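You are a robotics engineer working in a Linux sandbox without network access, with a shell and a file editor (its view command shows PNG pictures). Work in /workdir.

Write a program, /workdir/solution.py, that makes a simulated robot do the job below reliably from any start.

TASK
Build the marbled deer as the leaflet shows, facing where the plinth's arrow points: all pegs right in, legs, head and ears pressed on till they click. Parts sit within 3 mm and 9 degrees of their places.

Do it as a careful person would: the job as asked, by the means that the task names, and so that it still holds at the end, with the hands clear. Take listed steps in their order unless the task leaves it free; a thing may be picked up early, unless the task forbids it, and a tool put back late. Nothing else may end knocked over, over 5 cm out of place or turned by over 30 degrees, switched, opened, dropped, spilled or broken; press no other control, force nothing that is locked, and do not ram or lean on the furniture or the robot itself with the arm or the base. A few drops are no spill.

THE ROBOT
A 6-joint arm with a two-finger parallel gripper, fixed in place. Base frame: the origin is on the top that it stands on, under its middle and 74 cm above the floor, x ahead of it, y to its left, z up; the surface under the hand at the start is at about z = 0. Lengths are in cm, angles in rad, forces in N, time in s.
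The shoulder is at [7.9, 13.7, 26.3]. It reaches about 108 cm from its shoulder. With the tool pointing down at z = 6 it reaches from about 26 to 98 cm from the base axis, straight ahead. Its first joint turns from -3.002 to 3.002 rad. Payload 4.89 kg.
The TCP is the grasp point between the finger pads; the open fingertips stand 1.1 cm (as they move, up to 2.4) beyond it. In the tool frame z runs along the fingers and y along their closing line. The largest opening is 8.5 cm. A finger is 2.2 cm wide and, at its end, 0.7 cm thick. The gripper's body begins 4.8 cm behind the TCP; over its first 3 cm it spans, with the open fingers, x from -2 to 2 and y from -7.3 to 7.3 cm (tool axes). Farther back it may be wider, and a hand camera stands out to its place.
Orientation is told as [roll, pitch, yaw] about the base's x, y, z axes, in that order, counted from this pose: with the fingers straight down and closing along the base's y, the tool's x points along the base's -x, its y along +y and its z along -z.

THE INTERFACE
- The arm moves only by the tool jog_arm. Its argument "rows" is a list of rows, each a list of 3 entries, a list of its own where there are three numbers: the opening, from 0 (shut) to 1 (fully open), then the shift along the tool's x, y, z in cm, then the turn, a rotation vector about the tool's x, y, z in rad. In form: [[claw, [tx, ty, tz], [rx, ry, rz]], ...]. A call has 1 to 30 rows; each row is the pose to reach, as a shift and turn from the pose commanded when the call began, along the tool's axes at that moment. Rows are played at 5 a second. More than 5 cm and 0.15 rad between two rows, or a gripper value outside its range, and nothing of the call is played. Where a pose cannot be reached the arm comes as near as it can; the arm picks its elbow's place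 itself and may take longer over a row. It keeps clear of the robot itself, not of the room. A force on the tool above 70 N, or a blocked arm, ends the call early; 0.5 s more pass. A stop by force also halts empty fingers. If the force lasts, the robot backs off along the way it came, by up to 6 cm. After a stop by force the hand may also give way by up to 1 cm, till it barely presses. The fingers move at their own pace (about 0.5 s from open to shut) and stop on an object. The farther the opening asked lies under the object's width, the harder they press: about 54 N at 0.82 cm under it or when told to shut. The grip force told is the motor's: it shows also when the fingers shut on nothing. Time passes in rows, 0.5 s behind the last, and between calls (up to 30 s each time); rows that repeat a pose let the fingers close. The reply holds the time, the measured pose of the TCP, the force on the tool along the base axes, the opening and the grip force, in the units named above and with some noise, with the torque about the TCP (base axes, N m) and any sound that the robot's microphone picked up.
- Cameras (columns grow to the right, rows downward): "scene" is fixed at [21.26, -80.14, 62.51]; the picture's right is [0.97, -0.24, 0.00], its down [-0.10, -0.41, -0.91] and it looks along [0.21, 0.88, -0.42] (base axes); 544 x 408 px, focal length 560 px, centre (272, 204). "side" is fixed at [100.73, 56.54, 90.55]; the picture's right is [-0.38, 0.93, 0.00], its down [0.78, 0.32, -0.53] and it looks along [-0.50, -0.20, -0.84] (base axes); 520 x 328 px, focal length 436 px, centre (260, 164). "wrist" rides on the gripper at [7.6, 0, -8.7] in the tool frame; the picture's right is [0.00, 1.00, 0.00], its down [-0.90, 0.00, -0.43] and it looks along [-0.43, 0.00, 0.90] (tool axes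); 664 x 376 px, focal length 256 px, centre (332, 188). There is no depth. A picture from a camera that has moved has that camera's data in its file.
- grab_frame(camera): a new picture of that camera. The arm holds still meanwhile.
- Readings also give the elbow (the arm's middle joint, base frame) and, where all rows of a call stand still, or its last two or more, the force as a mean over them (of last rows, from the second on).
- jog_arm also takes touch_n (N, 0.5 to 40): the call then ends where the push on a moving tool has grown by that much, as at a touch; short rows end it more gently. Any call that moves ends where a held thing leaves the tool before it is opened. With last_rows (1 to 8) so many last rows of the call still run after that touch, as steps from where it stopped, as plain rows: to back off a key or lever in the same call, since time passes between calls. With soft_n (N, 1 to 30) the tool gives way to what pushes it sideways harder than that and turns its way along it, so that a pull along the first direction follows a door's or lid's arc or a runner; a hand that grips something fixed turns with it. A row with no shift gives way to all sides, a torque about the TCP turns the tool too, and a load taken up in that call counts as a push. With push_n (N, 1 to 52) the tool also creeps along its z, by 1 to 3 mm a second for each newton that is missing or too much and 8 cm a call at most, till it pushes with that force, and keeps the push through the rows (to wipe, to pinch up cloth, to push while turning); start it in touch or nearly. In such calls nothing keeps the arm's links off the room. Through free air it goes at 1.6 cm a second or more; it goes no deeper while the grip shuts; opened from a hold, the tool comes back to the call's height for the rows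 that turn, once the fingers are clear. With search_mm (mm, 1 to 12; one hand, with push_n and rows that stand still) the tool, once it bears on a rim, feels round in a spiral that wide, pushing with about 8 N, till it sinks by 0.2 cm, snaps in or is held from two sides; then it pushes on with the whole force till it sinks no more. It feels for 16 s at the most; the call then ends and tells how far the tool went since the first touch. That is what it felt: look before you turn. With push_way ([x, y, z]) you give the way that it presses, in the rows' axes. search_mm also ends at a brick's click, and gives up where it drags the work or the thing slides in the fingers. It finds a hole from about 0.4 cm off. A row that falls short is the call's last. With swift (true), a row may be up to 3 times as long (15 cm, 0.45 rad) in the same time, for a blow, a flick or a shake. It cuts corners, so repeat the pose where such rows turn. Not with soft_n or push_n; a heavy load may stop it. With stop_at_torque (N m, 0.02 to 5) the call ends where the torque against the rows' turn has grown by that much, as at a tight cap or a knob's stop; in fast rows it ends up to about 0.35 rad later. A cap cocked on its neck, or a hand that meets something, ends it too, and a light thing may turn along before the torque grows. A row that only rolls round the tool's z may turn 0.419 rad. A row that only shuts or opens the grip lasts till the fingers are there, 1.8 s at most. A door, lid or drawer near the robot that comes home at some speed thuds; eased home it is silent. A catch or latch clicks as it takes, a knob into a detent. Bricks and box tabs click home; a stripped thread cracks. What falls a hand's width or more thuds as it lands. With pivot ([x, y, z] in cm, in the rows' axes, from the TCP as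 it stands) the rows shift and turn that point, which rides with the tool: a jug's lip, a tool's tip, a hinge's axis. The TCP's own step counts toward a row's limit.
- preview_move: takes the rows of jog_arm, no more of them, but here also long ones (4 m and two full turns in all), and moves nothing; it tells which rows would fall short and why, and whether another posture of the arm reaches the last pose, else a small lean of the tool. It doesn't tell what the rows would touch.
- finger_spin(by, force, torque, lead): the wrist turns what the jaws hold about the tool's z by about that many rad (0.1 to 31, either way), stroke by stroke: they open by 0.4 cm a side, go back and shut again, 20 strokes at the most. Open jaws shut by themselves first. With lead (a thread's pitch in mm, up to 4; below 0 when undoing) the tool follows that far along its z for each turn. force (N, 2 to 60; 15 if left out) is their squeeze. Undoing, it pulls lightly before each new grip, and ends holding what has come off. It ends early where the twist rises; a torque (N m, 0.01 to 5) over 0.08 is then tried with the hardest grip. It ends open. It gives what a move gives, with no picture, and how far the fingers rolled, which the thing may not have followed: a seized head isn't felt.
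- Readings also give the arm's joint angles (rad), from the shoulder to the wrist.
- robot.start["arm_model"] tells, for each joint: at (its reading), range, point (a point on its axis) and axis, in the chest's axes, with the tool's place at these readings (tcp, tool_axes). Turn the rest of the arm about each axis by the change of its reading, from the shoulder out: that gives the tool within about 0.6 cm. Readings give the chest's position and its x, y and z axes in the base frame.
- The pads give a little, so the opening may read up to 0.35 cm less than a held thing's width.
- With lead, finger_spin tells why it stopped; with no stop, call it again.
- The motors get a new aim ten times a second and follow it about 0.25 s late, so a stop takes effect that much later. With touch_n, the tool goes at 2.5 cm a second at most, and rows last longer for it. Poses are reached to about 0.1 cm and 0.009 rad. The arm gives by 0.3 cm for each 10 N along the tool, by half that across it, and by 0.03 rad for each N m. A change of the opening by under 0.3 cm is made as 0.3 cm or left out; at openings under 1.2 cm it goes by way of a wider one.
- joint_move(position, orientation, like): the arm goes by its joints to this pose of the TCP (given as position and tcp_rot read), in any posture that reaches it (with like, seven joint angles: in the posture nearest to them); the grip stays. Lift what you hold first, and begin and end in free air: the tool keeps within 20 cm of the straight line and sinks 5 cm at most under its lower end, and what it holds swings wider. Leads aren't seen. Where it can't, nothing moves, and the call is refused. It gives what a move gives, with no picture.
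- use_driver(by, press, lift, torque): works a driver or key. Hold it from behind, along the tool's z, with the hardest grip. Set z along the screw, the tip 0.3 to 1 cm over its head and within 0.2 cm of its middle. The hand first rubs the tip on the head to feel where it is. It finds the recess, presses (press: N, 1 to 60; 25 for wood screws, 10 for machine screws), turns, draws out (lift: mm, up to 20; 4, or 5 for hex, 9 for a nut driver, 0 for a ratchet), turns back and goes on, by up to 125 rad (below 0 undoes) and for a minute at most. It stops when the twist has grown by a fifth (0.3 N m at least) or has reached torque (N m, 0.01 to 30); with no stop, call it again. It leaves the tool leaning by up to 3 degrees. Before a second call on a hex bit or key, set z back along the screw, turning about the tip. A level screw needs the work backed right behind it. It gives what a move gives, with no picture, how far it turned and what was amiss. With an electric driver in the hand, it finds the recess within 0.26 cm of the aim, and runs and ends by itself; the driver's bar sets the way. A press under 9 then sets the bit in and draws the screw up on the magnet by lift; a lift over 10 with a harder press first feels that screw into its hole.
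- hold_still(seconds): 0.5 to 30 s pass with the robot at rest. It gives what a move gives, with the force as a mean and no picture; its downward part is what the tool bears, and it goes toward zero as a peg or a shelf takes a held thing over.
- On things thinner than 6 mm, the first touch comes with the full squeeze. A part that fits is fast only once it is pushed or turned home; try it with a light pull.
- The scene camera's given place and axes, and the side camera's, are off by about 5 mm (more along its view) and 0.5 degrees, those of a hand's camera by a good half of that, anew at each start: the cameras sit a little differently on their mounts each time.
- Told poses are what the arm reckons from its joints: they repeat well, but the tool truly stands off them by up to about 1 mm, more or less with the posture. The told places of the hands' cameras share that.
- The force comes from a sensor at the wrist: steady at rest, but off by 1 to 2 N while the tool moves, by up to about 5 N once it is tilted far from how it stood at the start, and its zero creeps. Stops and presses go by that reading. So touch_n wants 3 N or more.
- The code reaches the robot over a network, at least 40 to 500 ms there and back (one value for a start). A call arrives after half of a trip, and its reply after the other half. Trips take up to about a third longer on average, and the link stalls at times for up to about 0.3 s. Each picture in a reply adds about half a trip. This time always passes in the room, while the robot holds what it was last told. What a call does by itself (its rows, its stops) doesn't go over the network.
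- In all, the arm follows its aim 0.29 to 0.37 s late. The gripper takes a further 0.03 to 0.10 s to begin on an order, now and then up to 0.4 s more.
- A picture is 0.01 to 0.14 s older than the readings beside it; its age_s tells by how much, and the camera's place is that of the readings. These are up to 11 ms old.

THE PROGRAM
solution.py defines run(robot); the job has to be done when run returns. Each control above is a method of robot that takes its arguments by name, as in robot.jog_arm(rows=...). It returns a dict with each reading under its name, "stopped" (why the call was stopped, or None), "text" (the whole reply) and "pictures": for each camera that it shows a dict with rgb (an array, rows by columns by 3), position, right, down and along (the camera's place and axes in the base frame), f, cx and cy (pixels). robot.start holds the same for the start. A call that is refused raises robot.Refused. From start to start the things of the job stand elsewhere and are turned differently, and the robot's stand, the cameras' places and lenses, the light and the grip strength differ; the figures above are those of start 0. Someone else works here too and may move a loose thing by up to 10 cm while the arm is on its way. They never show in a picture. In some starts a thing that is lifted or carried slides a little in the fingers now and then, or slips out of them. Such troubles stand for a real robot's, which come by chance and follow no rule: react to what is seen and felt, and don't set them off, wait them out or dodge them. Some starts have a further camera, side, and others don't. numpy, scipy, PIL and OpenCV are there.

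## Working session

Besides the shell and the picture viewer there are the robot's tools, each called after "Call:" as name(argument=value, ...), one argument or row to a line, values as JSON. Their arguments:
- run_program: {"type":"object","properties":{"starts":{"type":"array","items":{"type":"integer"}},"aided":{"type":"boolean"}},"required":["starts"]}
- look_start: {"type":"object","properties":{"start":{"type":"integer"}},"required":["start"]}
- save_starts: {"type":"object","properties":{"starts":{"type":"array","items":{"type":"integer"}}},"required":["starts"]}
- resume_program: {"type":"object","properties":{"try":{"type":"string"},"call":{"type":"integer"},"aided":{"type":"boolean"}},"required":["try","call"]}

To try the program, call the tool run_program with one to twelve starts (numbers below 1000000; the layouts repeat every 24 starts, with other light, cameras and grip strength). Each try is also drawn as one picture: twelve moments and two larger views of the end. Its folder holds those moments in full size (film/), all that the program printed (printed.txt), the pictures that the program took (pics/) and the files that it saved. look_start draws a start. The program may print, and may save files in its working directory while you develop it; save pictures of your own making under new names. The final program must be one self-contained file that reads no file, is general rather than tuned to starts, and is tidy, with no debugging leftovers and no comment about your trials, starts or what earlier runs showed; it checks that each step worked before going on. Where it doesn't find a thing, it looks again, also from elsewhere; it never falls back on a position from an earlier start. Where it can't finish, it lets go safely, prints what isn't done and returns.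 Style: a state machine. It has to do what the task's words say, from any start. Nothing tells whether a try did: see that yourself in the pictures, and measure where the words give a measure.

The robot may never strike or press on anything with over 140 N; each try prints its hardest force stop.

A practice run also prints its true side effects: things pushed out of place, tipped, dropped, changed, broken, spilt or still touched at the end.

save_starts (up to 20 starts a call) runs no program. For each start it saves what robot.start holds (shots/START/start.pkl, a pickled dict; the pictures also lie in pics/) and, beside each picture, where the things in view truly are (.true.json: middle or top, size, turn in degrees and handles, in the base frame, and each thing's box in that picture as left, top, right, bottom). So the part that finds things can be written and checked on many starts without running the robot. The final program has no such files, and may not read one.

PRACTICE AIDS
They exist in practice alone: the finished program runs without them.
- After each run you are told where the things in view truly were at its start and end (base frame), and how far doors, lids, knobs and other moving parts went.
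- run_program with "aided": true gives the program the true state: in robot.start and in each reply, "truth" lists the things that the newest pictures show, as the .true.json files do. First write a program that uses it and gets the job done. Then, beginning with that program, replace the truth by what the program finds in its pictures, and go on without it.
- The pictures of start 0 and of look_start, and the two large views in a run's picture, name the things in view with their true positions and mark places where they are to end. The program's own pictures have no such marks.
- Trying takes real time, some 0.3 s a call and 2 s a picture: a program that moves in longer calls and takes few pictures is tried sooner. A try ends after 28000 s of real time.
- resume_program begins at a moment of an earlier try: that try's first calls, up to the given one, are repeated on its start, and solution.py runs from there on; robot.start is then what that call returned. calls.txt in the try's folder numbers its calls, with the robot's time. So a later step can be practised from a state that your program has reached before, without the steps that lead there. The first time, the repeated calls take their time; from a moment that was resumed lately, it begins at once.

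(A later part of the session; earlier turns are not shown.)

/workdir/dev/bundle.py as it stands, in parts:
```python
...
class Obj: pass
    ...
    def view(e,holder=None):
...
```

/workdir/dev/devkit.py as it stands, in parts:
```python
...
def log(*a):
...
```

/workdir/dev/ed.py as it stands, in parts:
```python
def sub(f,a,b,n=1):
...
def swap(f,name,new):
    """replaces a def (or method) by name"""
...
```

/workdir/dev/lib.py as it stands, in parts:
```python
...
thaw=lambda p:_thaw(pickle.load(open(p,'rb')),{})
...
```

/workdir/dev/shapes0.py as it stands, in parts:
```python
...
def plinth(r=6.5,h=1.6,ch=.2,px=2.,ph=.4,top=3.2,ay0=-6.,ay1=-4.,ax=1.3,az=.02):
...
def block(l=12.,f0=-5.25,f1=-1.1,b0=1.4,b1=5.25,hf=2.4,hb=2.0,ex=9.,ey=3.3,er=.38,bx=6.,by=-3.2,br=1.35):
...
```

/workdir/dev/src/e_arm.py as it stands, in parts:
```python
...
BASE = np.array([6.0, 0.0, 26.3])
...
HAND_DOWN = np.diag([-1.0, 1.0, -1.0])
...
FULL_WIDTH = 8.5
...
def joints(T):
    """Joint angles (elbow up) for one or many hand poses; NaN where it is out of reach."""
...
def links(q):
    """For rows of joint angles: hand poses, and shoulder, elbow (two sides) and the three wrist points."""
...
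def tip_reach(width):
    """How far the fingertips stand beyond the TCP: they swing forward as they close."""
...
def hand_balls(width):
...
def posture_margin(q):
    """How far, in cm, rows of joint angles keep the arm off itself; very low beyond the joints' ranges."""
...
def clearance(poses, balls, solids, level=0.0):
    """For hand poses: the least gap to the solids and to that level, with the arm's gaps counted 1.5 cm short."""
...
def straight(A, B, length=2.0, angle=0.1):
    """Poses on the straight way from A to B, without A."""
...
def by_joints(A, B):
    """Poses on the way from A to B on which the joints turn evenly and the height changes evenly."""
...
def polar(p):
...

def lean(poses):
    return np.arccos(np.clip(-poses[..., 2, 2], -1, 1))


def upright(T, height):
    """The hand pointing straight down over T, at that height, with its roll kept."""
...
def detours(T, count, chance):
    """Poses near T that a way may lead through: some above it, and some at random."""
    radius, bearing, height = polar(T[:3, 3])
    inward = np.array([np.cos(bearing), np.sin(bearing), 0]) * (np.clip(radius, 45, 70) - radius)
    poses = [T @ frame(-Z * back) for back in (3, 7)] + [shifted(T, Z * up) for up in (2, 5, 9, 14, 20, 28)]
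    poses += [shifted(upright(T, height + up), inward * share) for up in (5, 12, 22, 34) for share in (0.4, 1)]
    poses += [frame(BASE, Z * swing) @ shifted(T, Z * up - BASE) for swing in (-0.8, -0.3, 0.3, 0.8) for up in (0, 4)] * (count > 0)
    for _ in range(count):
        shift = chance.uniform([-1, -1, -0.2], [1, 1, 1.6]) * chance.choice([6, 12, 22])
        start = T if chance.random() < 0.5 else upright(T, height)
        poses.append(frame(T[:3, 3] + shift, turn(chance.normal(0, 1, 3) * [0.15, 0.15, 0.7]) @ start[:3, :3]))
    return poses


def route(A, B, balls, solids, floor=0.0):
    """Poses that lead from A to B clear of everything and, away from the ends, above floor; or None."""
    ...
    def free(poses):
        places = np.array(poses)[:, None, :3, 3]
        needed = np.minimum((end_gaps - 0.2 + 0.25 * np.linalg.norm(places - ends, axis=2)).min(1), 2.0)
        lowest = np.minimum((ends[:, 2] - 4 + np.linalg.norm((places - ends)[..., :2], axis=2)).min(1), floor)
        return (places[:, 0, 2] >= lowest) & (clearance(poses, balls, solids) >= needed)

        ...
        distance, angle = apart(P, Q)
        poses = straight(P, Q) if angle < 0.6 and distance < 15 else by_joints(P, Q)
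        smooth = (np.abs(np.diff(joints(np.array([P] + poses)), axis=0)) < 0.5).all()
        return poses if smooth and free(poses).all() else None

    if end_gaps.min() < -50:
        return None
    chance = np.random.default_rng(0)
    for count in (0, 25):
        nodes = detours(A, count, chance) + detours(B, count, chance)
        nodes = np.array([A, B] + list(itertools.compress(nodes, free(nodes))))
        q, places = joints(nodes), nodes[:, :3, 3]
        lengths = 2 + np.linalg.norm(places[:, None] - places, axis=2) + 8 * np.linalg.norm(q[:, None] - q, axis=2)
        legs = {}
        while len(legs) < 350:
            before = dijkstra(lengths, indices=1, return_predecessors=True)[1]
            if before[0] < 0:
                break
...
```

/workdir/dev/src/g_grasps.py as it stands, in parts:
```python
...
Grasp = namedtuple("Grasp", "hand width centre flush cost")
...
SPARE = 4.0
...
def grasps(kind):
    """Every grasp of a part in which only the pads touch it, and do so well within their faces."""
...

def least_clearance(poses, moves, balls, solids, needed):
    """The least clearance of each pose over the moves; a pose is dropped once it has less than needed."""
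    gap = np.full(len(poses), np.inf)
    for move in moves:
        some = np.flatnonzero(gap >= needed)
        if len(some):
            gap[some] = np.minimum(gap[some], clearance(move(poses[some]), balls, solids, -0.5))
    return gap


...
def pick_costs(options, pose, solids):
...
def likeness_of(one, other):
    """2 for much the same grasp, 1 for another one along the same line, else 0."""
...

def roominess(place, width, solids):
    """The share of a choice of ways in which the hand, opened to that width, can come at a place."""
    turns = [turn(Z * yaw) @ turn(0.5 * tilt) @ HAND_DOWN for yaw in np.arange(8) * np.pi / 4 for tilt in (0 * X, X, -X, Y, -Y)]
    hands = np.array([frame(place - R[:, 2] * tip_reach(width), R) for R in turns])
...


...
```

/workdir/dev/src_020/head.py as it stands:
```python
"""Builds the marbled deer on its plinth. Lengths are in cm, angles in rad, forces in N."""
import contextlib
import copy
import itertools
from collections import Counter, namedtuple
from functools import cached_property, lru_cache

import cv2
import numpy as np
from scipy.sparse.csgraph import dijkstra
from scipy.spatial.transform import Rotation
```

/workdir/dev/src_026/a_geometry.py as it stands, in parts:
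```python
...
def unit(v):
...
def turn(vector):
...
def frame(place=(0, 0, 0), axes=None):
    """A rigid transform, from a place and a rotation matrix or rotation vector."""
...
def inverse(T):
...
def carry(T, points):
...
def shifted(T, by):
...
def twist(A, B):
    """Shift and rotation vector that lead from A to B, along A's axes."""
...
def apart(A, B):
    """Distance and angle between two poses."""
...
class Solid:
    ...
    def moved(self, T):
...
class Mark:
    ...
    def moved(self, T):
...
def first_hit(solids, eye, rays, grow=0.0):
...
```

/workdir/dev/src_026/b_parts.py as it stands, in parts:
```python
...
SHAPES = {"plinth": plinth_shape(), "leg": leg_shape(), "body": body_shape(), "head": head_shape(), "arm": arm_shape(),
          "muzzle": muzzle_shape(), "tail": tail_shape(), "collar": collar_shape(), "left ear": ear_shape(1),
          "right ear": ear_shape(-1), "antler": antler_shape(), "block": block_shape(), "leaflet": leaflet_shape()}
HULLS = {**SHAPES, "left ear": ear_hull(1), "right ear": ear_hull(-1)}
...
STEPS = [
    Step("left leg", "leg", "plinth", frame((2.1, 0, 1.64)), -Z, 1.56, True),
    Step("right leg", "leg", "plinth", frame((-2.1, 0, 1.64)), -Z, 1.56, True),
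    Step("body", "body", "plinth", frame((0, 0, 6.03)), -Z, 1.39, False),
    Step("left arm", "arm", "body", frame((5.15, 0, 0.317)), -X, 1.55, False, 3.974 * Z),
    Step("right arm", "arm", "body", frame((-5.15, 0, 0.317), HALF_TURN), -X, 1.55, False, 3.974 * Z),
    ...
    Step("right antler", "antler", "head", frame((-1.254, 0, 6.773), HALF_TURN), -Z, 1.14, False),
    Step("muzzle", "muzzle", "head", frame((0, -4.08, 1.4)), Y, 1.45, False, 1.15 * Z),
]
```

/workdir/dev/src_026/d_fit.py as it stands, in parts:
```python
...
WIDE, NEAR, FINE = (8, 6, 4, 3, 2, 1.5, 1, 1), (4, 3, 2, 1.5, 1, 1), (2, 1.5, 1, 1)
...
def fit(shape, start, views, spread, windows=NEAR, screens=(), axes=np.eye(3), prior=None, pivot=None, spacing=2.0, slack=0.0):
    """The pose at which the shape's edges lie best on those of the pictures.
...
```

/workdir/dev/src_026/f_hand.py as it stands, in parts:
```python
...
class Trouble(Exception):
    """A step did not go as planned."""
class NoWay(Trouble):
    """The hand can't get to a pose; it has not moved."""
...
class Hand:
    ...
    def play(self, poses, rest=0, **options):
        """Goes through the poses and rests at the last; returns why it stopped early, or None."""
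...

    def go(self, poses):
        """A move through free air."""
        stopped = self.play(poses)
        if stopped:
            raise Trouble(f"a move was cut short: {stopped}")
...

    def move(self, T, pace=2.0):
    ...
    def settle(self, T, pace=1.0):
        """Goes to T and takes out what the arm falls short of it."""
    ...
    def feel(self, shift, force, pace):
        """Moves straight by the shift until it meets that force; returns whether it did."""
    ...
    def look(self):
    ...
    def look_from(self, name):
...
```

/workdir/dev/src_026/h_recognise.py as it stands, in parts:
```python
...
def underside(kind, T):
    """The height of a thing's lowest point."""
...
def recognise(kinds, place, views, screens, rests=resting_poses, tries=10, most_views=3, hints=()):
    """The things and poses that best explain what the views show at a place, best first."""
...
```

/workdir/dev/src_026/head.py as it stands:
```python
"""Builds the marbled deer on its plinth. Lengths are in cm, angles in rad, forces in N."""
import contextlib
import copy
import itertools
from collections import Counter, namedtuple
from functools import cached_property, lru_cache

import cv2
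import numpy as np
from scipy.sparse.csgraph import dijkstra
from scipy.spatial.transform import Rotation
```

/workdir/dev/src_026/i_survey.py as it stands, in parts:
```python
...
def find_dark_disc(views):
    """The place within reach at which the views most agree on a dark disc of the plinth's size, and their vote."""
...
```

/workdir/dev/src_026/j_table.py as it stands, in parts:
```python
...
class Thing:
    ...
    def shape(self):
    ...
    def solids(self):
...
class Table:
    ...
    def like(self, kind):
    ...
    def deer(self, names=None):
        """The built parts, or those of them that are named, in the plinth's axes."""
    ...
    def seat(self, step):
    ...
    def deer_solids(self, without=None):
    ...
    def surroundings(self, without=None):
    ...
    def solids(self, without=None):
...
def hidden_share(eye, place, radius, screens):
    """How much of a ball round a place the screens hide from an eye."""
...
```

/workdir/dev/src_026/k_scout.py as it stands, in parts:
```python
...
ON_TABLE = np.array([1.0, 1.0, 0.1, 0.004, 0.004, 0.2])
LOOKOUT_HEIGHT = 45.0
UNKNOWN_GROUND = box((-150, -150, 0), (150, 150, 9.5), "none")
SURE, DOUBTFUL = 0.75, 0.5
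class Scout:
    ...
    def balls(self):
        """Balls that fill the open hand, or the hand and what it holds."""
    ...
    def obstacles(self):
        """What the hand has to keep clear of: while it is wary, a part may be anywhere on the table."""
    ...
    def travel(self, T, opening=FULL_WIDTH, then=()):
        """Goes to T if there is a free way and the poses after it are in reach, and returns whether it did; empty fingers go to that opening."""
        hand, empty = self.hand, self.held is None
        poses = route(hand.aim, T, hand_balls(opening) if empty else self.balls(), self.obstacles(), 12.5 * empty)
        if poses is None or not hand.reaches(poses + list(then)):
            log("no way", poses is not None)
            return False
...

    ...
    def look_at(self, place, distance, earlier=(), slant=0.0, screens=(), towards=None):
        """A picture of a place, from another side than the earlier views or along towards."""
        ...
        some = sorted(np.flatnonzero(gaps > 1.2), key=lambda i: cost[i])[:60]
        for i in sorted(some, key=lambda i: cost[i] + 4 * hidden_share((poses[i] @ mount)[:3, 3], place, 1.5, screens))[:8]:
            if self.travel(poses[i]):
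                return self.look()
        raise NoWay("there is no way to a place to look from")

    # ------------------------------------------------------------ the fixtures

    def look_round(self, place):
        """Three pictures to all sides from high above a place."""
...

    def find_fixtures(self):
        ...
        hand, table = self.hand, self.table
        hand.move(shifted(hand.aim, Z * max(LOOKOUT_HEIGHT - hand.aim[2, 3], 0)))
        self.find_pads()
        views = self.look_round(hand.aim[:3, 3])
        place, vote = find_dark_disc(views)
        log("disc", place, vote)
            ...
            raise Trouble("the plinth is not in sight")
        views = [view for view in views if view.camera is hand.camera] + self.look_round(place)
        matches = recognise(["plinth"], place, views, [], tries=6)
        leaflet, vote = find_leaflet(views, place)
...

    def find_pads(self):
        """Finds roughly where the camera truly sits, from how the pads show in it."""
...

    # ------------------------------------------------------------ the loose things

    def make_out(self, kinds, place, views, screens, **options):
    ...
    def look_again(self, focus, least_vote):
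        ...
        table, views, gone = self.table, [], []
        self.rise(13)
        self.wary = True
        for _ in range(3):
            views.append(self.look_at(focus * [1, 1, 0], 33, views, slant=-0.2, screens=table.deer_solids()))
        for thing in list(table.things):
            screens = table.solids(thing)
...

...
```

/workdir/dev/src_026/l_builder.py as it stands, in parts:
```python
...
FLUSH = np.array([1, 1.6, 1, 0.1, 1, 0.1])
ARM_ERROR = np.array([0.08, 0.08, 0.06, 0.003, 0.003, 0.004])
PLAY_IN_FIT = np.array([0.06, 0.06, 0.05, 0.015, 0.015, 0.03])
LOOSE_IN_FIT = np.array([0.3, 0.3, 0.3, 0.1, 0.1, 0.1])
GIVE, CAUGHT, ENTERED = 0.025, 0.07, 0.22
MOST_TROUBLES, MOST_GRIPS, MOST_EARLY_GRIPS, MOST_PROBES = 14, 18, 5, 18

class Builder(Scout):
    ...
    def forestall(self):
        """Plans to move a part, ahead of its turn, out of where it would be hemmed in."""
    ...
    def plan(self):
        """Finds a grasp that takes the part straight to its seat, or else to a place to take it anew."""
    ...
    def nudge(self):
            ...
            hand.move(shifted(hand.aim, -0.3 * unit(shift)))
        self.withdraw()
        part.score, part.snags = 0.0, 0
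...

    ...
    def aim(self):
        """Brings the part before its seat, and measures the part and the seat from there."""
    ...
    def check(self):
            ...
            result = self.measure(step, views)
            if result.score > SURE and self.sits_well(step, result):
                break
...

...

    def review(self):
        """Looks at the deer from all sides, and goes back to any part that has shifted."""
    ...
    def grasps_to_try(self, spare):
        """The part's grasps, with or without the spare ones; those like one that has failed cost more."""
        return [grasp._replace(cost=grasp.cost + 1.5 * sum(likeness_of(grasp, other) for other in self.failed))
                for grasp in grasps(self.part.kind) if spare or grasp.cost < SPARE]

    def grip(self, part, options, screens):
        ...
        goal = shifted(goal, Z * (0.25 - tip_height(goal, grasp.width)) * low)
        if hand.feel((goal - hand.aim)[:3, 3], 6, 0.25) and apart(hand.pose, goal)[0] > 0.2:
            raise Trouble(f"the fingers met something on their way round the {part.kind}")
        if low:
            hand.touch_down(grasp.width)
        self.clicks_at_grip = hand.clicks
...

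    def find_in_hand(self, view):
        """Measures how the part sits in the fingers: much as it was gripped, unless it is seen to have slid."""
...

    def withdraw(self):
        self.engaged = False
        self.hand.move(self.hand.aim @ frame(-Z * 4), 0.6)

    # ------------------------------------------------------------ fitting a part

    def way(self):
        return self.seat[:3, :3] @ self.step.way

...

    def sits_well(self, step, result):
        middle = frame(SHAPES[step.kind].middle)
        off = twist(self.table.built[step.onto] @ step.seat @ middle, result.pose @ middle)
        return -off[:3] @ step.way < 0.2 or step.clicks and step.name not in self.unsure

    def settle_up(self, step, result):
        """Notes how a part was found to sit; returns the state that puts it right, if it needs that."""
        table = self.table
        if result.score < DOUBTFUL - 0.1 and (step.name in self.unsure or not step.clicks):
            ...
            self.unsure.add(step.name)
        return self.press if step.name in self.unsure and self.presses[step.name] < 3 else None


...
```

```bash
cd /workdir; cat > /tmp/e2.py <<'E'
from ed import *
sub('e','''        needed = np.minimum((end_gaps - 0.2 + 0.25 * np.linalg.norm(places - ends, axis=2)).min(1), 2.0)''','''        needed = np.minimum((end_gaps - 0.2 + 0.25 * np.linalg.norm(places - ends, axis=2)).min(1), margin)''')
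sub('e','''    for count in (0, 25):
''','''    for count, margin in ((0, 2.0), (25, 1.5)):
''')
sub('e','''def lean(poses):''','''def inward(place):
    """The level direction in which a place comes nearer to the middle of the arm's reach."""
    return unit((BASE - place) * [1, 1, 0]) * np.sign(polar(place)[0] - 55)


def lean(poses):''')
sub('e','''    radius, bearing, height = polar(T[:3, 3])
    inward = np.array([np.cos(bearing), np.sin(bearing), 0]) * (np.clip(radius, 45, 70) - radius)
''','''    radius, _, height = polar(T[:3, 3])
    easing = inward(T[:3, 3]) * abs(np.clip(radius, 45, 70) - radius)
''')
sub('e','inward * share)','easing * share)')
sub('k','''        poses = route(hand.aim, T, hand_balls(opening) if empty else self.balls(), self.obstacles(), 12.5 * empty)
''','''        floor = LOOKOUT_HEIGHT - 4 if self.table.leaflet is None else 12.5 * empty
        poses = route(hand.aim, T, hand_balls(opening) if empty else self.balls(), self.obstacles(), floor)
''')
swap('k','rise','''
    def climb(self, height):
        """Works the hand upward from wherever it is; returns whether it has moved."""
        poses = climb(self.hand.aim, height, self.balls(), self.obstacles())
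        if len(poses) > 1:
            self.hand.go(poses, touch_n=6)
        return len(poses) > 1

    def rise(self, height):
        """Lifts the hand to at least that height and points it down."""
        here = self.hand.aim
        if here[2, 3] > height - 0.5 and lean(here) < 0.8:
            return
        poses = [shifted(upright(here, max(height, here[2, 3]) + up), inward(here[:3, 3]) * by) for by in (0, 6, 12, 22) for up in (0, 8, 16)]
        if not any(self.travel(pose) for pose in itertools.compress(poses, clearance(poses, self.balls(), self.obstacles()) > 1.5)):
            self.climb(height)
''')
sub('k','''        for i in sorted(some, key=lambda i: cost[i] + 4 * hidden_share((poses[i] @ mount)[:3, 3], place, 1.5, screens))[:8]:
            if self.travel(poses[i]):
                return self.look()
        raise NoWay("there is no way to a place to look from")
''','''        poses = poses[sorted(some, key=lambda i: cost[i] + 4 * hidden_share((poses[i] @ mount)[:3, 3], place, 1.5, screens))[:8]]
        if not (any(map(self.travel, poses)) or len(poses) and self.climb(30) and any(map(self.travel, poses))):
            raise NoWay("there is no way to a place to look from")
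        return self.look()
''')
swap('k','look_round','''
    def hover(self, place):
        """Takes the hand high above a place, or near there."""
        above = frame(place * [1, 1, 0] + LOOKOUT_HEIGHT * Z, turn(Z * polar(place)[1]) @ HAND_DOWN)
        if not any(self.travel(shifted(above, inward(place) * by)) for by in (0, 5, 10, 16)):
            raise NoWay("the plinth seems out of reach")

    def look_round(self):
        """Three pictures to all sides of the hand, and those of the fixed cameras."""
        hand, views, q = self.hand, [], joints(self.hand.aim)
        for roll in np.array([2.1, 0, -2.1]) * np.sign(q[5] + 1e-6):
            hand.go(by_joints(hand.aim, links(np.r_[q[:5], roll][None])[0][0]))
            views.append(self.look())
        return views + [hand.look_from(name) for name in hand.fixed_cameras]
''')
sub('k','''        hand.move(shifted(hand.aim, Z * max(LOOKOUT_HEIGHT - hand.aim[2, 3], 0)))
        self.find_pads()
        views = self.look_round(hand.aim[:3, 3])
''','''        self.climb(LOOKOUT_HEIGHT)
        self.find_pads()
        views = self.look_round()
''')
sub('k','''        views = [view for view in views if view.camera is hand.camera] + self.look_round(place)
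''','''        self.hover(place)
        views = [view for view in views if view.camera is hand.camera] + self.look_round()
''')
sub('f','''    def go(self, poses):
        """A move through free air."""
        stopped = self.play(poses)
''','''    def go(self, poses, **options):
        """A move through free air."""
        stopped = self.play(poses, **options)
''')
# groove grasps
sub('g','''def least_clearance(''','''def groove_grasps(part, block):
    """The grasps from end to end of a part that lies in the block's groove, into which the fingers only just fit."""
    to_part = inverse(part.pose) @ block.pose
    points = carry(inverse(to_part), HULLS[part.kind].points)
    width, centre = np.ptp(points[:, 0]), points[[points[:, 0].argmin(), points[:, 0].argmax()]].mean(0)
    if width > FULL_WIDTH - 0.5 or (np.abs(centre) > (14, 1.1, 2)).any():
        return []
    hands = [frame((centre[0], 0.065, 0.52 + tip_reach(width)), turn(Z * yaw) @ HAND_DOWN) for yaw in (np.pi / 2, -np.pi / 2)]
    return [Grasp(to_part @ hand, width, carry(to_part, centre), False, SPARE) for hand in hands]


def least_clearance(''')
sub('l','''        return [grasp._replace(cost=grasp.cost + 1.5 * sum(likeness_of(grasp, other) for other in self.failed))
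                for grasp in grasps(self.part.kind) if spare or grasp.cost < SPARE]
''','''        options = grasps(self.part.kind) + [grasp for block in self.table.like("block") for grasp in groove_grasps(self.part, block)]
        return [grasp._replace(cost=grasp.cost + 1.5 * sum(likeness_of(grasp, other) for other in self.failed))
                for grasp in options if spare or grasp.cost < SPARE]
''')
sub('l','''        if hand.feel((goal - hand.aim)[:3, 3], 6, 0.25) and apart(hand.pose, goal)[0] > 0.2:
            raise Trouble(f"the fingers met something on their way round the {part.kind}")
        if low:
''','''        if not self.reach_round(goal, clearance(goal, hand_balls(hand.width), screens, -np.inf)[0] < 0.25):
            raise Trouble(f"the fingers met something on their way round the {part.kind}")
        if low:
''')
sub('l','''    def find_in_hand(self, view):''','''    def reach_round(self, goal, snug):
        """Feels the open fingers forward to a pose, in a snug place also a little to the sides of it; returns whether they got there."""
        hand = self.hand
        for aside in (0, 0.16, -0.16, 0.32, -0.32) if snug else (0,):
            pose = goal @ frame(X * aside)
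            if aside:
                back = pose @ frame(Z * (twist(goal, hand.pose)[2] - 0.5))
                hand.move(hand.aim @ frame(-Z * 0.5))
                hand.settle(back)
            if not hand.feel((pose - hand.aim)[:3, 3], 6, 0.25) or apart(hand.pose, pose)[0] < 0.2:
                return True
            log("met something", aside, twist(pose, hand.pose))
        return False

    def find_in_hand(self, view):''')
swap('l','withdraw','''
    def withdraw(self):
        """Draws the fingers back along their length, as far as the arm can."""
        self.engaged, poses = False, straight(self.hand.aim, self.hand.aim @ frame(-Z * 4), 0.6)
        poses = list(itertools.compress(poses, posture_margin(joints(np.array(poses))) > -50))
        if poses:
            self.hand.go(poses)
''')
# poke
sub('b','''frame((0, -4.08, 1.4)), Y, 1.45''','''frame((0, -3.97, 1.4)), Y, 1.55''')
sub('g','''def roominess(''','''def pokes(place, way):
    """Poses of the shut hand in which the edge of its fingertips that leads along a level way is at a place, best first."""
    hands, across = [], np.cross(Z, way)
    for yaw, tilt, roll in itertools.product((0, -0.4, 0.4, -0.8, 0.8), (0.6, 0.9, 0.35, 1.2), np.arange(4) * np.pi / 2):
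        R = turn(Z * yaw) @ turn(-across * tilt) @ np.c_[way, -across, -Z] @ turn(Z * roll)
        hands.append(frame(place - R @ (np.sign((way @ R).round(3)) * (1.1, 0.7, tip_reach(0))), R))
    return np.array(hands)


def roominess(''')
sub('l','''    def review(self):''','''    def poke(self):
        """Pushes a level peg right in with the shut fingertips, which leaves it free to find its own line."""
        hand, step, table = self.hand, self.step, self.table
        self.presses[step.name] += 1
        self.seat, shape = table.seat(step), SHAPES[step.kind]
        way, back = self.way(), step.peg - step.way * (9 - first_hit(shape.solids, step.peg - 9 * step.way, step.way[None])[0])
        place = carry(table.plinth @ table.built[step.name], back)
        run_up = (carry(self.seat, back) - place) @ way + 0.8
        poses = pokes(place + way * (run_up - 0.8), way)
        gaps = clearance(poses, hand_balls(0), table.surroundings() + table.deer_solids(step.name))
        poses = [pose for pose in poses[gaps > 0.6] if clearance(shifted(pose, -way * run_up), hand_balls(0), table.solids())[0] > 0.4]
        pose = next((pose for pose in poses[:10] if self.travel(shifted(pose, -way * (run_up + 1.5)), 0, [pose])), None)
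        if pose is None:
            return self.press
        hand.settle(shifted(pose, -way * run_up))
        self.engaged = True
        hand.feel(way * (run_up + 0.25), 4, 0.05)
        log("poked", (hand.pose - pose)[:3, 3] @ way, hand.reading["force"])
        hand.go(straight(hand.aim, shifted(pose, -way * 0.3), 0.08) + [shifted(pose, -way * 2)])
        self.engaged = False
        self.unsure.discard(step.name)
        return self.check

    def review(self):''')
swap('l','sits_well','''
    def sits_well(self, step, result):
        """Whether a part is right in; a level peg gets one push in any case unless it is well within the mark."""
        middle = frame(SHAPES[step.kind].middle)
        off = twist(self.table.built[step.onto] @ step.seat @ middle, result.pose @ middle)
        mark = 0.12 if step.way[2] == 0 and not self.presses[step.name] else 0.2
        return -off[:3] @ step.way < mark or step.clicks and step.name not in self.unsure
''')
sub('l','''        return self.press if step.name in self.unsure and self.presses[step.name] < 3 else None
''','''        if step.name in self.unsure and self.presses[step.name] < MOST_PRESSES:
            return self.poke if step.way[2] == 0 else self.press
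        return None
''')
sub('l','MOST_TROUBLES, MOST_GRIPS, MOST_EARLY_GRIPS, MOST_PROBES = 14, 18, 5, 18','MOST_TROUBLES, MOST_GRIPS, MOST_EARLY_GRIPS, MOST_PROBES, MOST_PRESSES = 14, 18, 5, 18, 4')
E
PYTHONPATH=dev python3 /tmp/e2.py; cat dev/src/h_*.py dev/src/d_*.py; cat dev/main_dev.py dev/main_x.py dev/build.py
```

```text
# ---------------------------------------------------------------- recognising parts

MAIN_COLOUR = {kind: shape.solids[0].colour for kind, shape in SHAPES.items()}
LYING = np.array([1.0, 1.0, 0.25, 0.1, 0.1, 0.5])
STANDING = np.array([1.0, 1.0, 0.12, 0.006, 0.006, 0.5])
ANYHOW = np.array([1.0, 1.0, 1.0, 0.4, 0.4, 0.5])


def levelled(down):
    """The least turn that makes this direction point down."""
    axis = np.cross(down, -Z)
    size = np.linalg.norm(axis)
    return turn((axis / size if size > 1e-6 else X) * np.arctan2(size, -down[2]))


def spread_directions(n):
    z = 1 - (2 * np.arange(n) + 1) / n
    angle = np.arange(n) * np.pi * (3 - np.sqrt(5))
    return np.c_[np.sqrt(1 - z * z) * np.cos(angle), np.sqrt(1 - z * z) * np.sin(angle), z]


DOWNS = np.r_[[-Z], spread_directions(1500)]
BETWEEN = np.arccos(np.clip(DOWNS @ DOWNS.T, -1, 1))


def underside(kind, T):
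    """The height of a thing's lowest point."""
    return T[2, 3] + (HULLS[kind].points @ T[2, :3]).min()


def on_table(kind, R, level=0.0):
    """The pose in which a part so turned rests on the table, with its middle over the origin."""
    middle = R @ SHAPES[kind].middle
    return frame((-middle[0], -middle[1], level - (HULLS[kind].points @ R[2]).min()), R)


@lru_cache(None)
def settling(kind):
    """Which of DOWNS, in a part's axes, point down when it is at rest; and into which of those rests it topples from each."""
    shape = HULLS[kind]
    bulk = [np.prod(np.ptp(solid.points, axis=0)) for solid in shape.solids]
    height = ((shape.points - np.average([solid.middle for solid in shape.solids], 0, bulk)) @ DOWNS.T).max(0)
    ends = np.where(BETWEEN < 0.16, height, np.inf).argmin(1)
    for _ in range(6):
        ends = ends[ends]
    found = [] if "ear" in kind or kind == "antler" else [0]
    for end in sorted(set(ends), key=lambda end: height[end]):
        found += [end] * all(BETWEEN[end, other] > 0.4 for other in found)
    return found, BETWEEN[np.ix_(ends, found)].argmin(1)


@lru_cache(None)
def resting_poses(kind):
    """The poses in which a part can lie or stand on the table, upright first if it can stand."""
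    return [on_table(kind, levelled(down)) for down in DOWNS[[0] if kind in ("plinth", "block") else settling(kind)[0]]]


def paint(shape, T, view, corner, size, scale=1.0):
    """A picture of the shape's colours (numbered by PAINTS, 0 for none) in a window of the view."""
    image = np.zeros(size[::-1], np.uint8)
    C = inverse(view.pose) @ T
    eye = inverse(C)[:3, 3]
    layers = [(np.linalg.norm(s.middle - eye), s.points[::1 + len(s.points) // 200 * 2], s.colour) for s in shape.solids]
    layers += [(0, m.points, m.colour) for m in shape.marks if unit(eye - m.points.mean(0)) @ m.normal > 0.3]
    for _, points, colour in sorted(layers, key=lambda layer: -layer[0]):
        hull = cv2.convexHull(((view.pixels(carry(C, points)) - corner) * scale * 16).clip(-1e6, 1e6).astype(np.int32))
        cv2.fillConvexPoly(image, hull, PAINTS.index(colour), cv2.LINE_8, 4)
    return image


PAINTS = ["none", "blue", "pink", "teal", "gold", "wood", "white", "black", "hole", "gap"]


def is_support(solid):
    """Whether it is the plinth's disc or a part of the block, on which a part may come to lie."""
    return solid.colour in ("wood", "black") and 6 < solid.radius < 13


def grain(image, faint):
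    """The strength and direction of a picture's edges, as two layers that match where edges run alike."""
    image = cv2.GaussianBlur(image, (0, 0), 0.7).reshape(image.shape[:2] + (-1,))
    dy, dx = np.gradient(image, axis=(0, 1))
    layers = np.dstack([(dx * dx - dy * dy).sum(-1), (2 * dx * dy).sum(-1)])
    return layers / ((dx * dx + dy * dy).sum(-1, keepdims=True) + faint ** 2)


def painted_grain(image):
    return grain(np.dstack([image > 0, image > PAINTS.index("white")]).astype(np.float32), 0.2)


class Patch:
    """A square of a view round a place, with how much each pixel speaks for each paint."""

    def __init__(self, view, place, radius, screens):
        self.view, eye = view, view.pose[:3, 3]
        depth = max((place - eye) @ view.pose[:3, 2], 3.0)
        half = radius * view.f * np.linalg.norm(place - eye) / depth ** 2
        self.scale = min(1.0, 40 / half)
        self.corner = view.project(place) - half
        self.size = (int(2 * half * self.scale) + 1,) * 2
        pixels = self.corner + np.stack(np.meshgrid(*map(np.arange, self.size)), -1) / self.scale
        rgb = view.sample(pixels)
        rays = unit(view.rays(pixels.reshape(-1, 2)))
        hit = first_hit([s for s in screens if not is_support(s)] + view.screens, eye, rays, 0.1).reshape(self.size)
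        self.open = view.inside(pixels) & (hit > np.linalg.norm(place - eye))
        self.free = view.inside(pixels) & np.isinf(hit)
        plain = self.free & (likeness(rgb, "white") > 0.5)
        ground = np.median(rgb[plain].mean(-1)) if plain.sum() > 20 else 1.0
        light = rgb.mean(-1) / ground
        self.like = {colour: likeness(rgb, colour) for colour in PAINTS[1:6]}
        coloured = np.max(list(self.like.values()), 0)
        self.like["white"] = likeness(rgb, "white") * (0.35 + 0.65 * ramp(light, 1.02, 1.22))
        self.like["black"] = ramp(light, 0.75, 0.45) * (1 - coloured)
        self.like["hole"] = ramp(rgb[..., 1] / ground, 0.7, 0.4)
        self.like["gap"] = 1 - self.like["teal"] / 2
        self.votes = np.array([0 * light] + [(self.like[colour] - 0.4) * self.open for colour in PAINTS[1:]], np.float32)
        self.grain = cv2.GaussianBlur(grain((rgb @ CONTRAST / ground).astype(np.float32), 0.025) * self.open[..., None], (0, 0), 0.8)

    def paint(self, shape, T):
        return paint(shape, T, self.view, self.corner, self.size, self.scale)

    def slide(self, shape, T):
        """Slides the shape across the view to where its colours fit best."""
        image = self.paint(shape, T)
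        rows, columns = np.nonzero(image)
        if len(rows) < 6:
            return T
        top, left = max(rows.min() - 2, 0), max(columns.min() - 2, 0)
        image = image[top:rows.max() + 3, left:columns.max() + 3]
        total = sum(cv2.matchTemplate(self.votes[k], (image == k).astype(np.float32), cv2.TM_CCORR) for k in np.unique(image) if k)
        column, row = cv2.minMaxLoc(total + cv2.matchTemplate(self.grain, painted_grain(image), cv2.TM_CCORR))[3]
        middle = carry(T, shape.middle)
        moved = self.view.on_level(self.view.project(middle) + np.array([column - left, row - top]) / self.scale, middle[2])
        return shifted(T, moved - middle)

    def gain(self, shape, T):
        image = self.paint(shape, T)
        lines = painted_grain(image)
        return np.take_along_axis(self.votes, image[None].astype(int), 0).sum() + (self.grain * lines).sum() - 0.25 * (lines ** 2).sum()

    def agreement(self, shape, T):
        """How well the shape's colours are there, and nothing of its main colour is left over round it."""
        image = self.paint(shape, T)
        inside = (image > 0) & self.open
        found = np.take_along_axis(self.votes, image[None].astype(int), 0)[0][inside] + 0.4
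        width = max(3, int(0.25 * np.sqrt((image > 0).sum())))
        grow = [cv2.dilate(image, np.ones((2 * n + 1,) * 2, np.uint8)) > 0 for n in (1, width)]
        left = ramp(self.like[shape.solids[0].colour], 0.4, 1.0)[grow[1] & ~grow[0] & self.free].sum()
        return found.sum(), len(found) + left, inside.sum() / max((image > 0).sum(), 1)


Match = namedtuple("Match", "kind pose score")


def judge(kind, result, patches):
    agreed, area, shown = np.transpose([patch.agreement(SHAPES[kind], result.pose) for patch in patches])
    return Match(kind, result.pose, result.score * np.sqrt(agreed.sum() / max(area.sum(), 1)) * ramp(shown.sum(), 0.2, 0.8))


def refine(kind, T, views, screens, windows=NEAR):
    """Fits a loose thing; one that is about to rest on the table is held to that."""
    shape = SHAPES[kind]
    if abs(underside(kind, T)) > 0.3:
        return fit(shape, T, views, ANYHOW, windows, screens)
    if T[2, 2] > 0.99 and abs(T[2, 3]) < 0.3:
        return fit(shape, T, views, STANDING, windows, screens, prior=frame((T[0, 3], T[1, 3], 0), Z * heading(T[:3, 0])))
    return fit(shape, T, views, LYING, windows, screens)


def best_patches(place, radius, views, screens, count):
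    """Patches round a place from the views that show it best, each from another side."""
    ball = place + 0.4 * radius * np.array([0 * X, X, -X, Y, -Y, Z])
    sights = np.array([place - view.pose[:3, 3] for view in views])
    worth = np.array([view.shows(ball, [s for s in screens if not is_support(s)]).mean() ** 2 for view in views]) / np.linalg.norm(sights, axis=1)
    patches = []
    while len(patches) < count and worth.max() > 0:
        patches.append(Patch(views[worth.argmax()], place, radius, screens))
        worth = worth * ramp(unit(sights) @ unit(sights[worth.argmax()]), 0.995, 0.9)
    return patches


def crossing(eyes, points):
    """The point nearest to the lines from the eyes through the points."""
    across = [np.eye(3) - np.outer(way, way) for way in unit(np.subtract(points, eyes))]
    return np.linalg.solve(sum(across) + 1e-3 * np.eye(3), sum(a @ p for a, p in zip(across, points)) + 1e-3 * points[0])


def tumbled(kind):
    """Poses of a thing that is raised off the table and turned anyhow."""
    return [on_table(kind, levelled(down), 1.0) for down in spread_directions(40)]


def raised(kind):
    return [on_table(kind, np.eye(3), 1.0)] + [shifted(rest, Z * 1.6) for rest in resting_poses(kind)[:3]]


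def guesses(kind, place, patches, rests):
    """Poses of a thing near a place, with how well they fit the patches."""
    shape = SHAPES[kind]
    for rest, angle in itertools.product(rests(kind), np.radians(np.arange(0, 360, 3 if kind == "block" else 20 if rests is tumbled else 15))):
        T = patches[0].slide(shape, frame(place * [1, 1, 0], Z * angle) @ rest)
        if rests is not resting_poses:
            middles = [carry(other, shape.middle) for other in (T, patches[1].slide(shape, T))]
            T = shifted(T, crossing([patch.view.pose[:3, 3] for patch in patches[:2]], middles) - middles[0])
        if underside(kind, T) > -0.5:
            yield sum(patch.gain(shape, T) for patch in patches) * (1.1 if T[2, 2] > 0.99 else 1), kind, T


def merit(match):
    """A match's score, with a little more for standing upright, as things mostly do."""
    return match.score + 0.05 * (match.pose[2, 2] > 0.99)


def differ(one, other):
    return one.kind != other.kind or apart(one.pose, other.pose)[1] > 0.5


def recognise(kinds, place, views, screens, rests=resting_poses, tries=10, most_views=3, hints=()):
    """The things and poses that best explain what the views show at a place, best first."""
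    patches = best_patches(place, max(SHAPES[kind].radius for kind in kinds) + 2.0, views, screens, most_views)
    if len(patches) < 2:
        return []
    views, chosen = [patch.view for patch in patches], [(hint.kind, hint.pose) for hint in hints]
    for gain, kind, T in sorted((g for kind in kinds for g in guesses(kind, place, patches, rests)), key=lambda guess: -guess[0]):
        alike = [other for name, other in chosen[len(hints):] if name == kind]
        if len(alike) < tries and len(chosen) < 2 * tries and all(apart(T, other)[1] > 0.45 for other in alike):
            chosen.append((kind, T))
    rough, windows = [], WIDE if kinds == ["block"] else (4, 3, 2, 1.5)
    for match in sorted((judge(kind, refine(kind, T, views, screens, windows), patches) for kind, T in chosen), key=merit, reverse=True):
        if len(rough) < 4 and sum(not differ(match, other) for other in rough) < 2:
            rough.append(match)
    return sorted((judge(m.kind, refine(m.kind, m.pose, views, screens, (3,) + FINE), patches) for m in rough), key=merit, reverse=True)
Fit = namedtuple("Fit", "pose score spread seen")
WIDE, NEAR, FINE = (8, 6, 4, 3, 2, 1.5, 1, 1), (4, 3, 2, 1.5, 1, 1), (2, 1.5, 1, 1)
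EDGE_NOISE, VIEW_NOISE = 1.0, 0.015
MOUNT_ERROR = np.array([0.2, 0.2, 0.3, 0.004, 0.004, 0.004])


def weights(offsets, sure, window):
    return sure / (1 + (offsets / (0.3 + 0.4 * window)) ** 2) ** 2 / EDGE_NOISE ** 2


def drop_unknowns(H, g, spreads):
    """Takes the last unknowns, which have these spreads about zero, out of normal equations."""
    n = len(g) - len(spreads)
    gain = H[:n, n:] @ np.linalg.inv(H[n:, n:] + np.diag(1 / np.square(spreads)))
    return H[:n, :n] - gain @ H[n:, :n], g[:n] - gain @ g[n:]


def fit(shape, start, views, spread, windows=NEAR, screens=(), axes=np.eye(3), prior=None, pivot=None, spacing=2.0, slack=0.0):
    """The pose at which the shape's edges lie best on those of the pictures.

    spread tells how far it may be from prior: three shifts of the pivot and three turns, along axes.
    The score is the share of the edges that the pictures bear out; slack is how far the shape itself may be off.
    """
    prior = start if prior is None else prior
    pivot = shape.middle if pivot is None else pivot
    T, hold = start, 1 / np.square(spread)
    for window in windows:
        centre = carry(T, pivot)
        H, g, hits, seen = np.zeros((7, 7)), np.zeros(7), 0.0, 0.0
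        for view in views:
            edges = outline(shape, T, view, screens, spacing * (1.5 if window > 2 else 1))
            if len(edges.points) < 4:
                continue
            world, pose = carry(T, edges.points), view.pose
            local = carry(inverse(pose), world)
            loose = np.maximum(slack * view.f / local[:, 2], 1)
            offsets, sure = find_edges(view, edges, max(window, loose.mean()))
            slope = pixel_gradient(view, local, edges.normals) @ pose[:3, :3].T
            swell = np.where(edges.crease, 0.0, 1.0)
            J = np.c_[slope @ axes, np.cross(world - centre, slope) @ axes, swell, slope]
            w = weights(offsets / loose, sure, window) / loose ** 2
            dH, dg = drop_unknowns(J.T @ (J * w[:, None]), J.T @ (w * offsets), [VIEW_NOISE if len(views) > 1 else 1e-4] * 3)
            H, g = H + dH, g + dg
            hits += (ramp(sure, 0.1, 0.4) * ramp(np.abs(offsets) / loose, 1.5, 0.7))[~edges.crease].sum()
            seen += swell.sum()
        H, g = drop_unknowns(H, g, [0.15])
        back = np.r_[(carry(prior, pivot) - centre) @ axes, Rotation.from_matrix(prior[:3, :3] @ T[:3, :3].T).as_rotvec() @ axes]
        H = H + np.diag(hold)
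        change = np.linalg.solve(H, g + hold * back)
        R = turn(axes @ change[3:])
        T = frame(centre + axes @ change[:3] - R @ centre, R) @ T
    return Fit(T, hits / max(seen, 1), np.sqrt(np.diag(np.linalg.inv(H))), seen)


def calibrate(camera, targets, windows):
    """Finds the camera's true place on the hand. targets: [shape, pose, views, spread of the pose]."""
    for window in windows:
        H = np.diag(1 / np.square(MOUNT_ERROR))
        g, back = H @ twist(camera.mount, camera.told), []
        for shape, T, views, spread in targets:
            A, b = np.zeros((12, 12)), np.zeros(12)
            for view in views:
                edges = outline(shape, T, view)
                offsets, sure = find_edges(view, edges, window)
                C = inverse(view.pose) @ T
                local = carry(C, edges.points)
                slope = pixel_gradient(view, local, edges.normals)
                own = slope @ C[:3, :3]
                J = np.c_[-slope, -np.cross(local, slope), own, np.cross(edges.points, own), slope]
                w = weights(offsets, sure, window)
                dA, db = drop_unknowns(J.T @ (J * w[:, None]), J.T @ (w * offsets), [VIEW_NOISE] * 3)
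                A, b = A + dA, b + db
            dH, dg = drop_unknowns(A, b, spread)
            H, g = H + dH, g + dg
            back.append((A[6:, 6:] + np.diag(1 / np.square(spread)), A[6:, :6], b[6:]))
        change = np.linalg.solve(H, g)
        camera.mount = camera.mount @ frame(change[:3], change[3:])
        for target, (own, mixed, b) in zip(targets, back):
            step = np.linalg.solve(own, b - mixed @ change)
            target[1] = target[1] @ frame(step[:3], step[3:])
def run(robot):
    if _RESUME:
        _STATE['n'] = _RESUME[0]
        import base64
        b = _thaw(_pickle.loads(base64.b64decode(_RESUME[1])), {}); b.hand.robot = _Recorder(robot); b.step = None
        for p in b.pads: p[2] = []
        first = b.choose
    else:
        b = Builder(_Recorder(robot)); first = b.survey
    if _LAST < 99: del STEPS[_LAST:]
    globals()["MOST_TROUBLES"] = 7
    b.run(first)
    log('END', round(_time.time() - _STATE['t0']), dict(b.troubles), sorted(b.unsure))
def run(robot):
    import re
    hand = Hand(robot)
    q0 = joints(hand.aim)
    def preview(poses):
        rows = [[1.0, d[:3].tolist(), d[3:].tolist()] for d in (twist(hand.aim, T) for T in poses)]
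        return robot.preview_move(rows=rows)
    out = []
    for sign in (-1, 1):
        for q2 in (-0.6, -0.4, -0.2, 0.0, 0.2, 0.4, 0.6, 0.8, 1.0):
            for q3 in (0.8, 1.2, 1.6, 2.0, 2.4):
                if q2 + q3 < 1.0 or q2 + q3 > 2.9: continue
                a = np.array([sign * 0.7, q2, q3, q2 + q3, 1.57, 0])
                qs = list(np.linspace(q0, a, 4)[1:]) + [a + sign * 0.07 * k * np.eye(6)[0] for k in range(1, 28)]
                try: t = preview(links(np.array(qs))[0])["text"]
                except robot.Refused as e: t = 'refused ' + str(e)
                m = re.search(r"\(row (\d+): (.*?); short by ([\d.]+) cm and ([\d.]+) rad", t)
                out.append((qs[int(m[1]) - 1], int(m[1]), m[2], float(m[3]), float(m[4])) if m else (qs[-1], 99, t[:60], 0, 0))
    _pickle.dump(out, open("limits.pkl", "wb"))
#!/usr/bin/env python3
"""build.py final | dev [main.py] [resume.pkl] [last=N]"""
import sys,glob,re,base64,os
src=['/workdir/dev/src/head.py']+sorted(glob.glob('/workdir/dev/src/?_*.py'))
text='\n\n'.join(open(f).read().strip('\n')+'\n' for f in src)
if sys.argv[1]=='final':
    text=''.join(l for l in text.splitlines(True) if not re.match(r'\s*(log|snap|keep)\(',l))
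else:
    res='None'; main=None; last=99
    for a in sys.argv[2:]:
        if a.endswith('.pkl'): res=repr((int(os.path.basename(a)[1:5]),base64.b64encode(open(a,'rb').read()).decode()))
        elif a.startswith('last='): last=int(a[5:])
        else: main=a
    text+='\n\n'+open('/workdir/dev/devkit.py').read()+f'\n_RESUME={res}\n_LAST={last}\n'+open('/workdir/dev/'+(main or 'main_dev.py')).read()
compile(text,'solution.py','exec')
open('/workdir/solution.py','w').write(text); print(len(text.splitlines()),'lines')
```

```bash
cd /workdir; cat > /tmp/e3.py <<'E'
from ed import *
sub('k','''    # ------------------------------------------------------------ the loose things
''','''    def follow_plinth(self):
        """Makes sure that the plinth still stands where it did, and finds it anew if it has been moved."""
        table, screens = self.table, self.table.surroundings()
        views = [self.look_at(table.plinth[:3, 3], 32, slant=0.5, screens=screens)]
        if fit(table.deer(), table.plinth, views, ARM_ERROR, NEAR, screens).score > DOUBTFUL + 0.1:
            return
        self.hover(table.plinth[:3, 3])
        place, views = find_dark_disc(self.look_round())[0], []
        if np.linalg.norm(place - table.plinth[:3, 3]) > 15:
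            place = table.plinth[:3, 3]
        for _ in range(3):
            views.append(self.look_at(place, 32 if len(table.built) > 3 else 22, views, 0.4, screens))
        starts = [table.plinth] + [match.pose for match in recognise(["plinth"], place, views, screens, tries=6)]
        best = max((fit(table.deer(), start, views, ON_TABLE, WIDE + FINE, screens) for start in starts), key=lambda result: result.score)
        log("plinth anew", best.score, twist(table.plinth, best.pose))
        if best.score < DOUBTFUL:
            raise Trouble("the deer can't be made out")
        table.plinth = best.pose

    # ------------------------------------------------------------ the loose things
''')
sub('l','''ARM_ERROR = np.array([0.08, 0.08, 0.06, 0.003, 0.003, 0.004])
''','')
sub('k','''LOOKOUT_HEIGHT = 45.0''','''ARM_ERROR = np.array([0.08, 0.08, 0.06, 0.003, 0.003, 0.004])
LOOKOUT_HEIGHT = 45.0''')
sub('k','''        self.rise(13)
        self.wary = True
        for _ in range(3):
''','''        self.rise(13)
        self.wary = True
        self.follow_plinth()
        for _ in range(3):
''')
sub('k','''        self.hover(table.plinth[:3, 3])
        place, views''','''        self.hover(table.plinth[:3, 3])
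        place, views''')
E
PYTHONPATH=dev python3 /tmp/e3.py; cat > /tmp/b.py <<'E'
exec(open('/workdir/dev/lib.py').read())
for f,kind in [('026_start122/k0563_right_ear.pkl','right ear'),('026_start122/k0084_left_leg.pkl','right ear'),('026_start130/k0477_left_ear.pkl','left ear'),('026_start130/k0090_left_leg.pkl','left ear')]:
    b=thaw('/workdir/runs/'+f); t=b.table; b.part=part=[x for x in t.things if x.kind==kind][0]; b.step=[s for s in STEPS if s.name==kind][0]; b.failed=[]
    g=groove_grasps(part,t.like('block')[0]); print(f,len(g),[x.width for x in g],underside(kind,part.pose),pick_costs(g,part.lying,t.solids(part)),[clearance(part.pose@x.hand,hand_balls(x.width+1.2),t.solids(part),-1) for x in g])
    part.at_ease=False; t0=time.time()
    s=b.plan() if len(t.built)>1 else b.forestall()
    print(s.__name__,len(b.options),b.stop[:3,3] if b.stop is not None else None,time.time()-t0)
b=thaw(glob.glob('/workdir/runs/026_start132/k1010*')[0] if glob.glob('/workdir/runs/026_start132/k1010*') else sorted(glob.glob('/workdir/runs/026_start132/k*'))[-1]); t=b.table
for step in STEPS:
    if step.way[2]==0:
        t.built.setdefault(step.name,t.built[step.onto]@step.seat)
        shape=SHAPES[step.kind]; back=step.peg-step.way*(9-first_hit(shape.solids,step.peg-9*step.way,step.way[None])[0]); seat=t.seat(step); way=seat[:3,:3]@step.way
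        P=pokes(carry(seat,back),way); gaps=clearance(P,hand_balls(0),t.surroundings()+t.deer_solids(step.name)); g2=clearance(frame(-way*0.8)@P,hand_balls(0),t.solids())
        print(step.name,back,gaps[:16].round(1),g2[:16].round(1),((gaps>.6)&(g2>.4)).sum(), P[0][:3,2],way)
E
OMP_NUM_THREADS=1 python3 /tmp/b.py
```

```text
026_start122/k0563_right_ear.pkl 2 [np.float64(5.172430897397421), np.float64(5.172430897397421)] 0.315588648961887 [0.889 0.889] [array([0.145]), array([0.145])]
stopover inf 10.362 [0.19 0.98 0.07 0.72]
pick 2 [26.33  45.212  0.719] 14.99551773071289
026_start122/k0084_left_leg.pkl 2 [np.float64(5.166483776893486), np.float64(5.166483776893486)] 0.2892620941915538 [0.883 0.883] [array([0.145]), array([0.145])]
at ease right ear inf False
pick 2 [13.136 72.855  0.697] 8.772230386734009
026_start130/k0477_left_ear.pkl 2 [np.float64(5.181046429660187), np.float64(5.181046429660187)] 0.362486744339381 [1.311 1.311] [array([0.145]), array([0.145])]
stopover inf 10.338 [-0.15  0.98  0.08  0.7 ]
pick 1 [32.364 42.934  0.698] 16.180938482284546
026_start130/k0090_left_leg.pkl 2 [np.float64(5.180960439932357), np.float64(5.180960439932357)] 0.3721652704452687 [1.3 1.3] [array([0.145]), array([0.145])]
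at ease left ear inf False
pick 1 [34.364 42.934  0.709] 10.03404974937439
left arm [1.162 0.    3.974] [ -0.6   2.1   1.3   2.1   2.2   2.3   2.2   2.3  -2.   -0.1  -1.7  -0.1   2.2   2.3 -99.    2.3] [  0.1   0.8   0.6   0.8   0.6   0.8   0.6   0.8  -1.5   0.6  -0.9   0.6   0.6   0.7 -99.    0.7] 46 [-0.335 -0.454 -0.825] [-0.594 -0.805 -0.001]
right arm [1.162 0.    3.974] [ -0.5   2.2   1.5   2.2 -99.  -99.  -99.  -99.   -2.1   0.1  -1.5   0.1 -99.  -99.  -99.  -99. ] [  0.2   0.8   0.7   0.8 -99.  -99.  -99.  -99.   -1.6   0.8  -0.7   0.8 -99.  -99.  -99.  -99. ] 26 [ 0.335  0.454 -0.825] [0.594 0.805 0.001]
tail [0.    1.27  0.985] [  1.2   1.3  -1.1 -99.   -6.4  -6.2  -6.4  -6.2   0.    1.    1.3 -99.   -5.5  -5.5  -5.5  -5.5] [  0.5   0.9  -1.8 -99.   -7.1  -6.7  -7.1  -6.7   0.5   0.9   0.8 -99.   -5.5  -5.5  -5.5  -5.5] 28 [ 0.454 -0.335 -0.825] [ 0.805 -0.594 -0.003]
muzzle [ 0.   -1.21  1.15] [2.3 2.3 2.3 2.3 2.3 2.3 2.3 2.3 2.1 2.  2.3 2.  2.3 2.3 2.3 2.3] [0.7 0.8 0.7 0.8 0.7 0.8 0.7 0.8 0.7 0.7 0.7 0.7 0.7 0.8 0.7 0.8] 76 [-0.46   0.327 -0.825] [-0.815  0.58   0.009]
```

```bash
cd /workdir; python3 dev/build.py dev
```

```text
2728 lines
```

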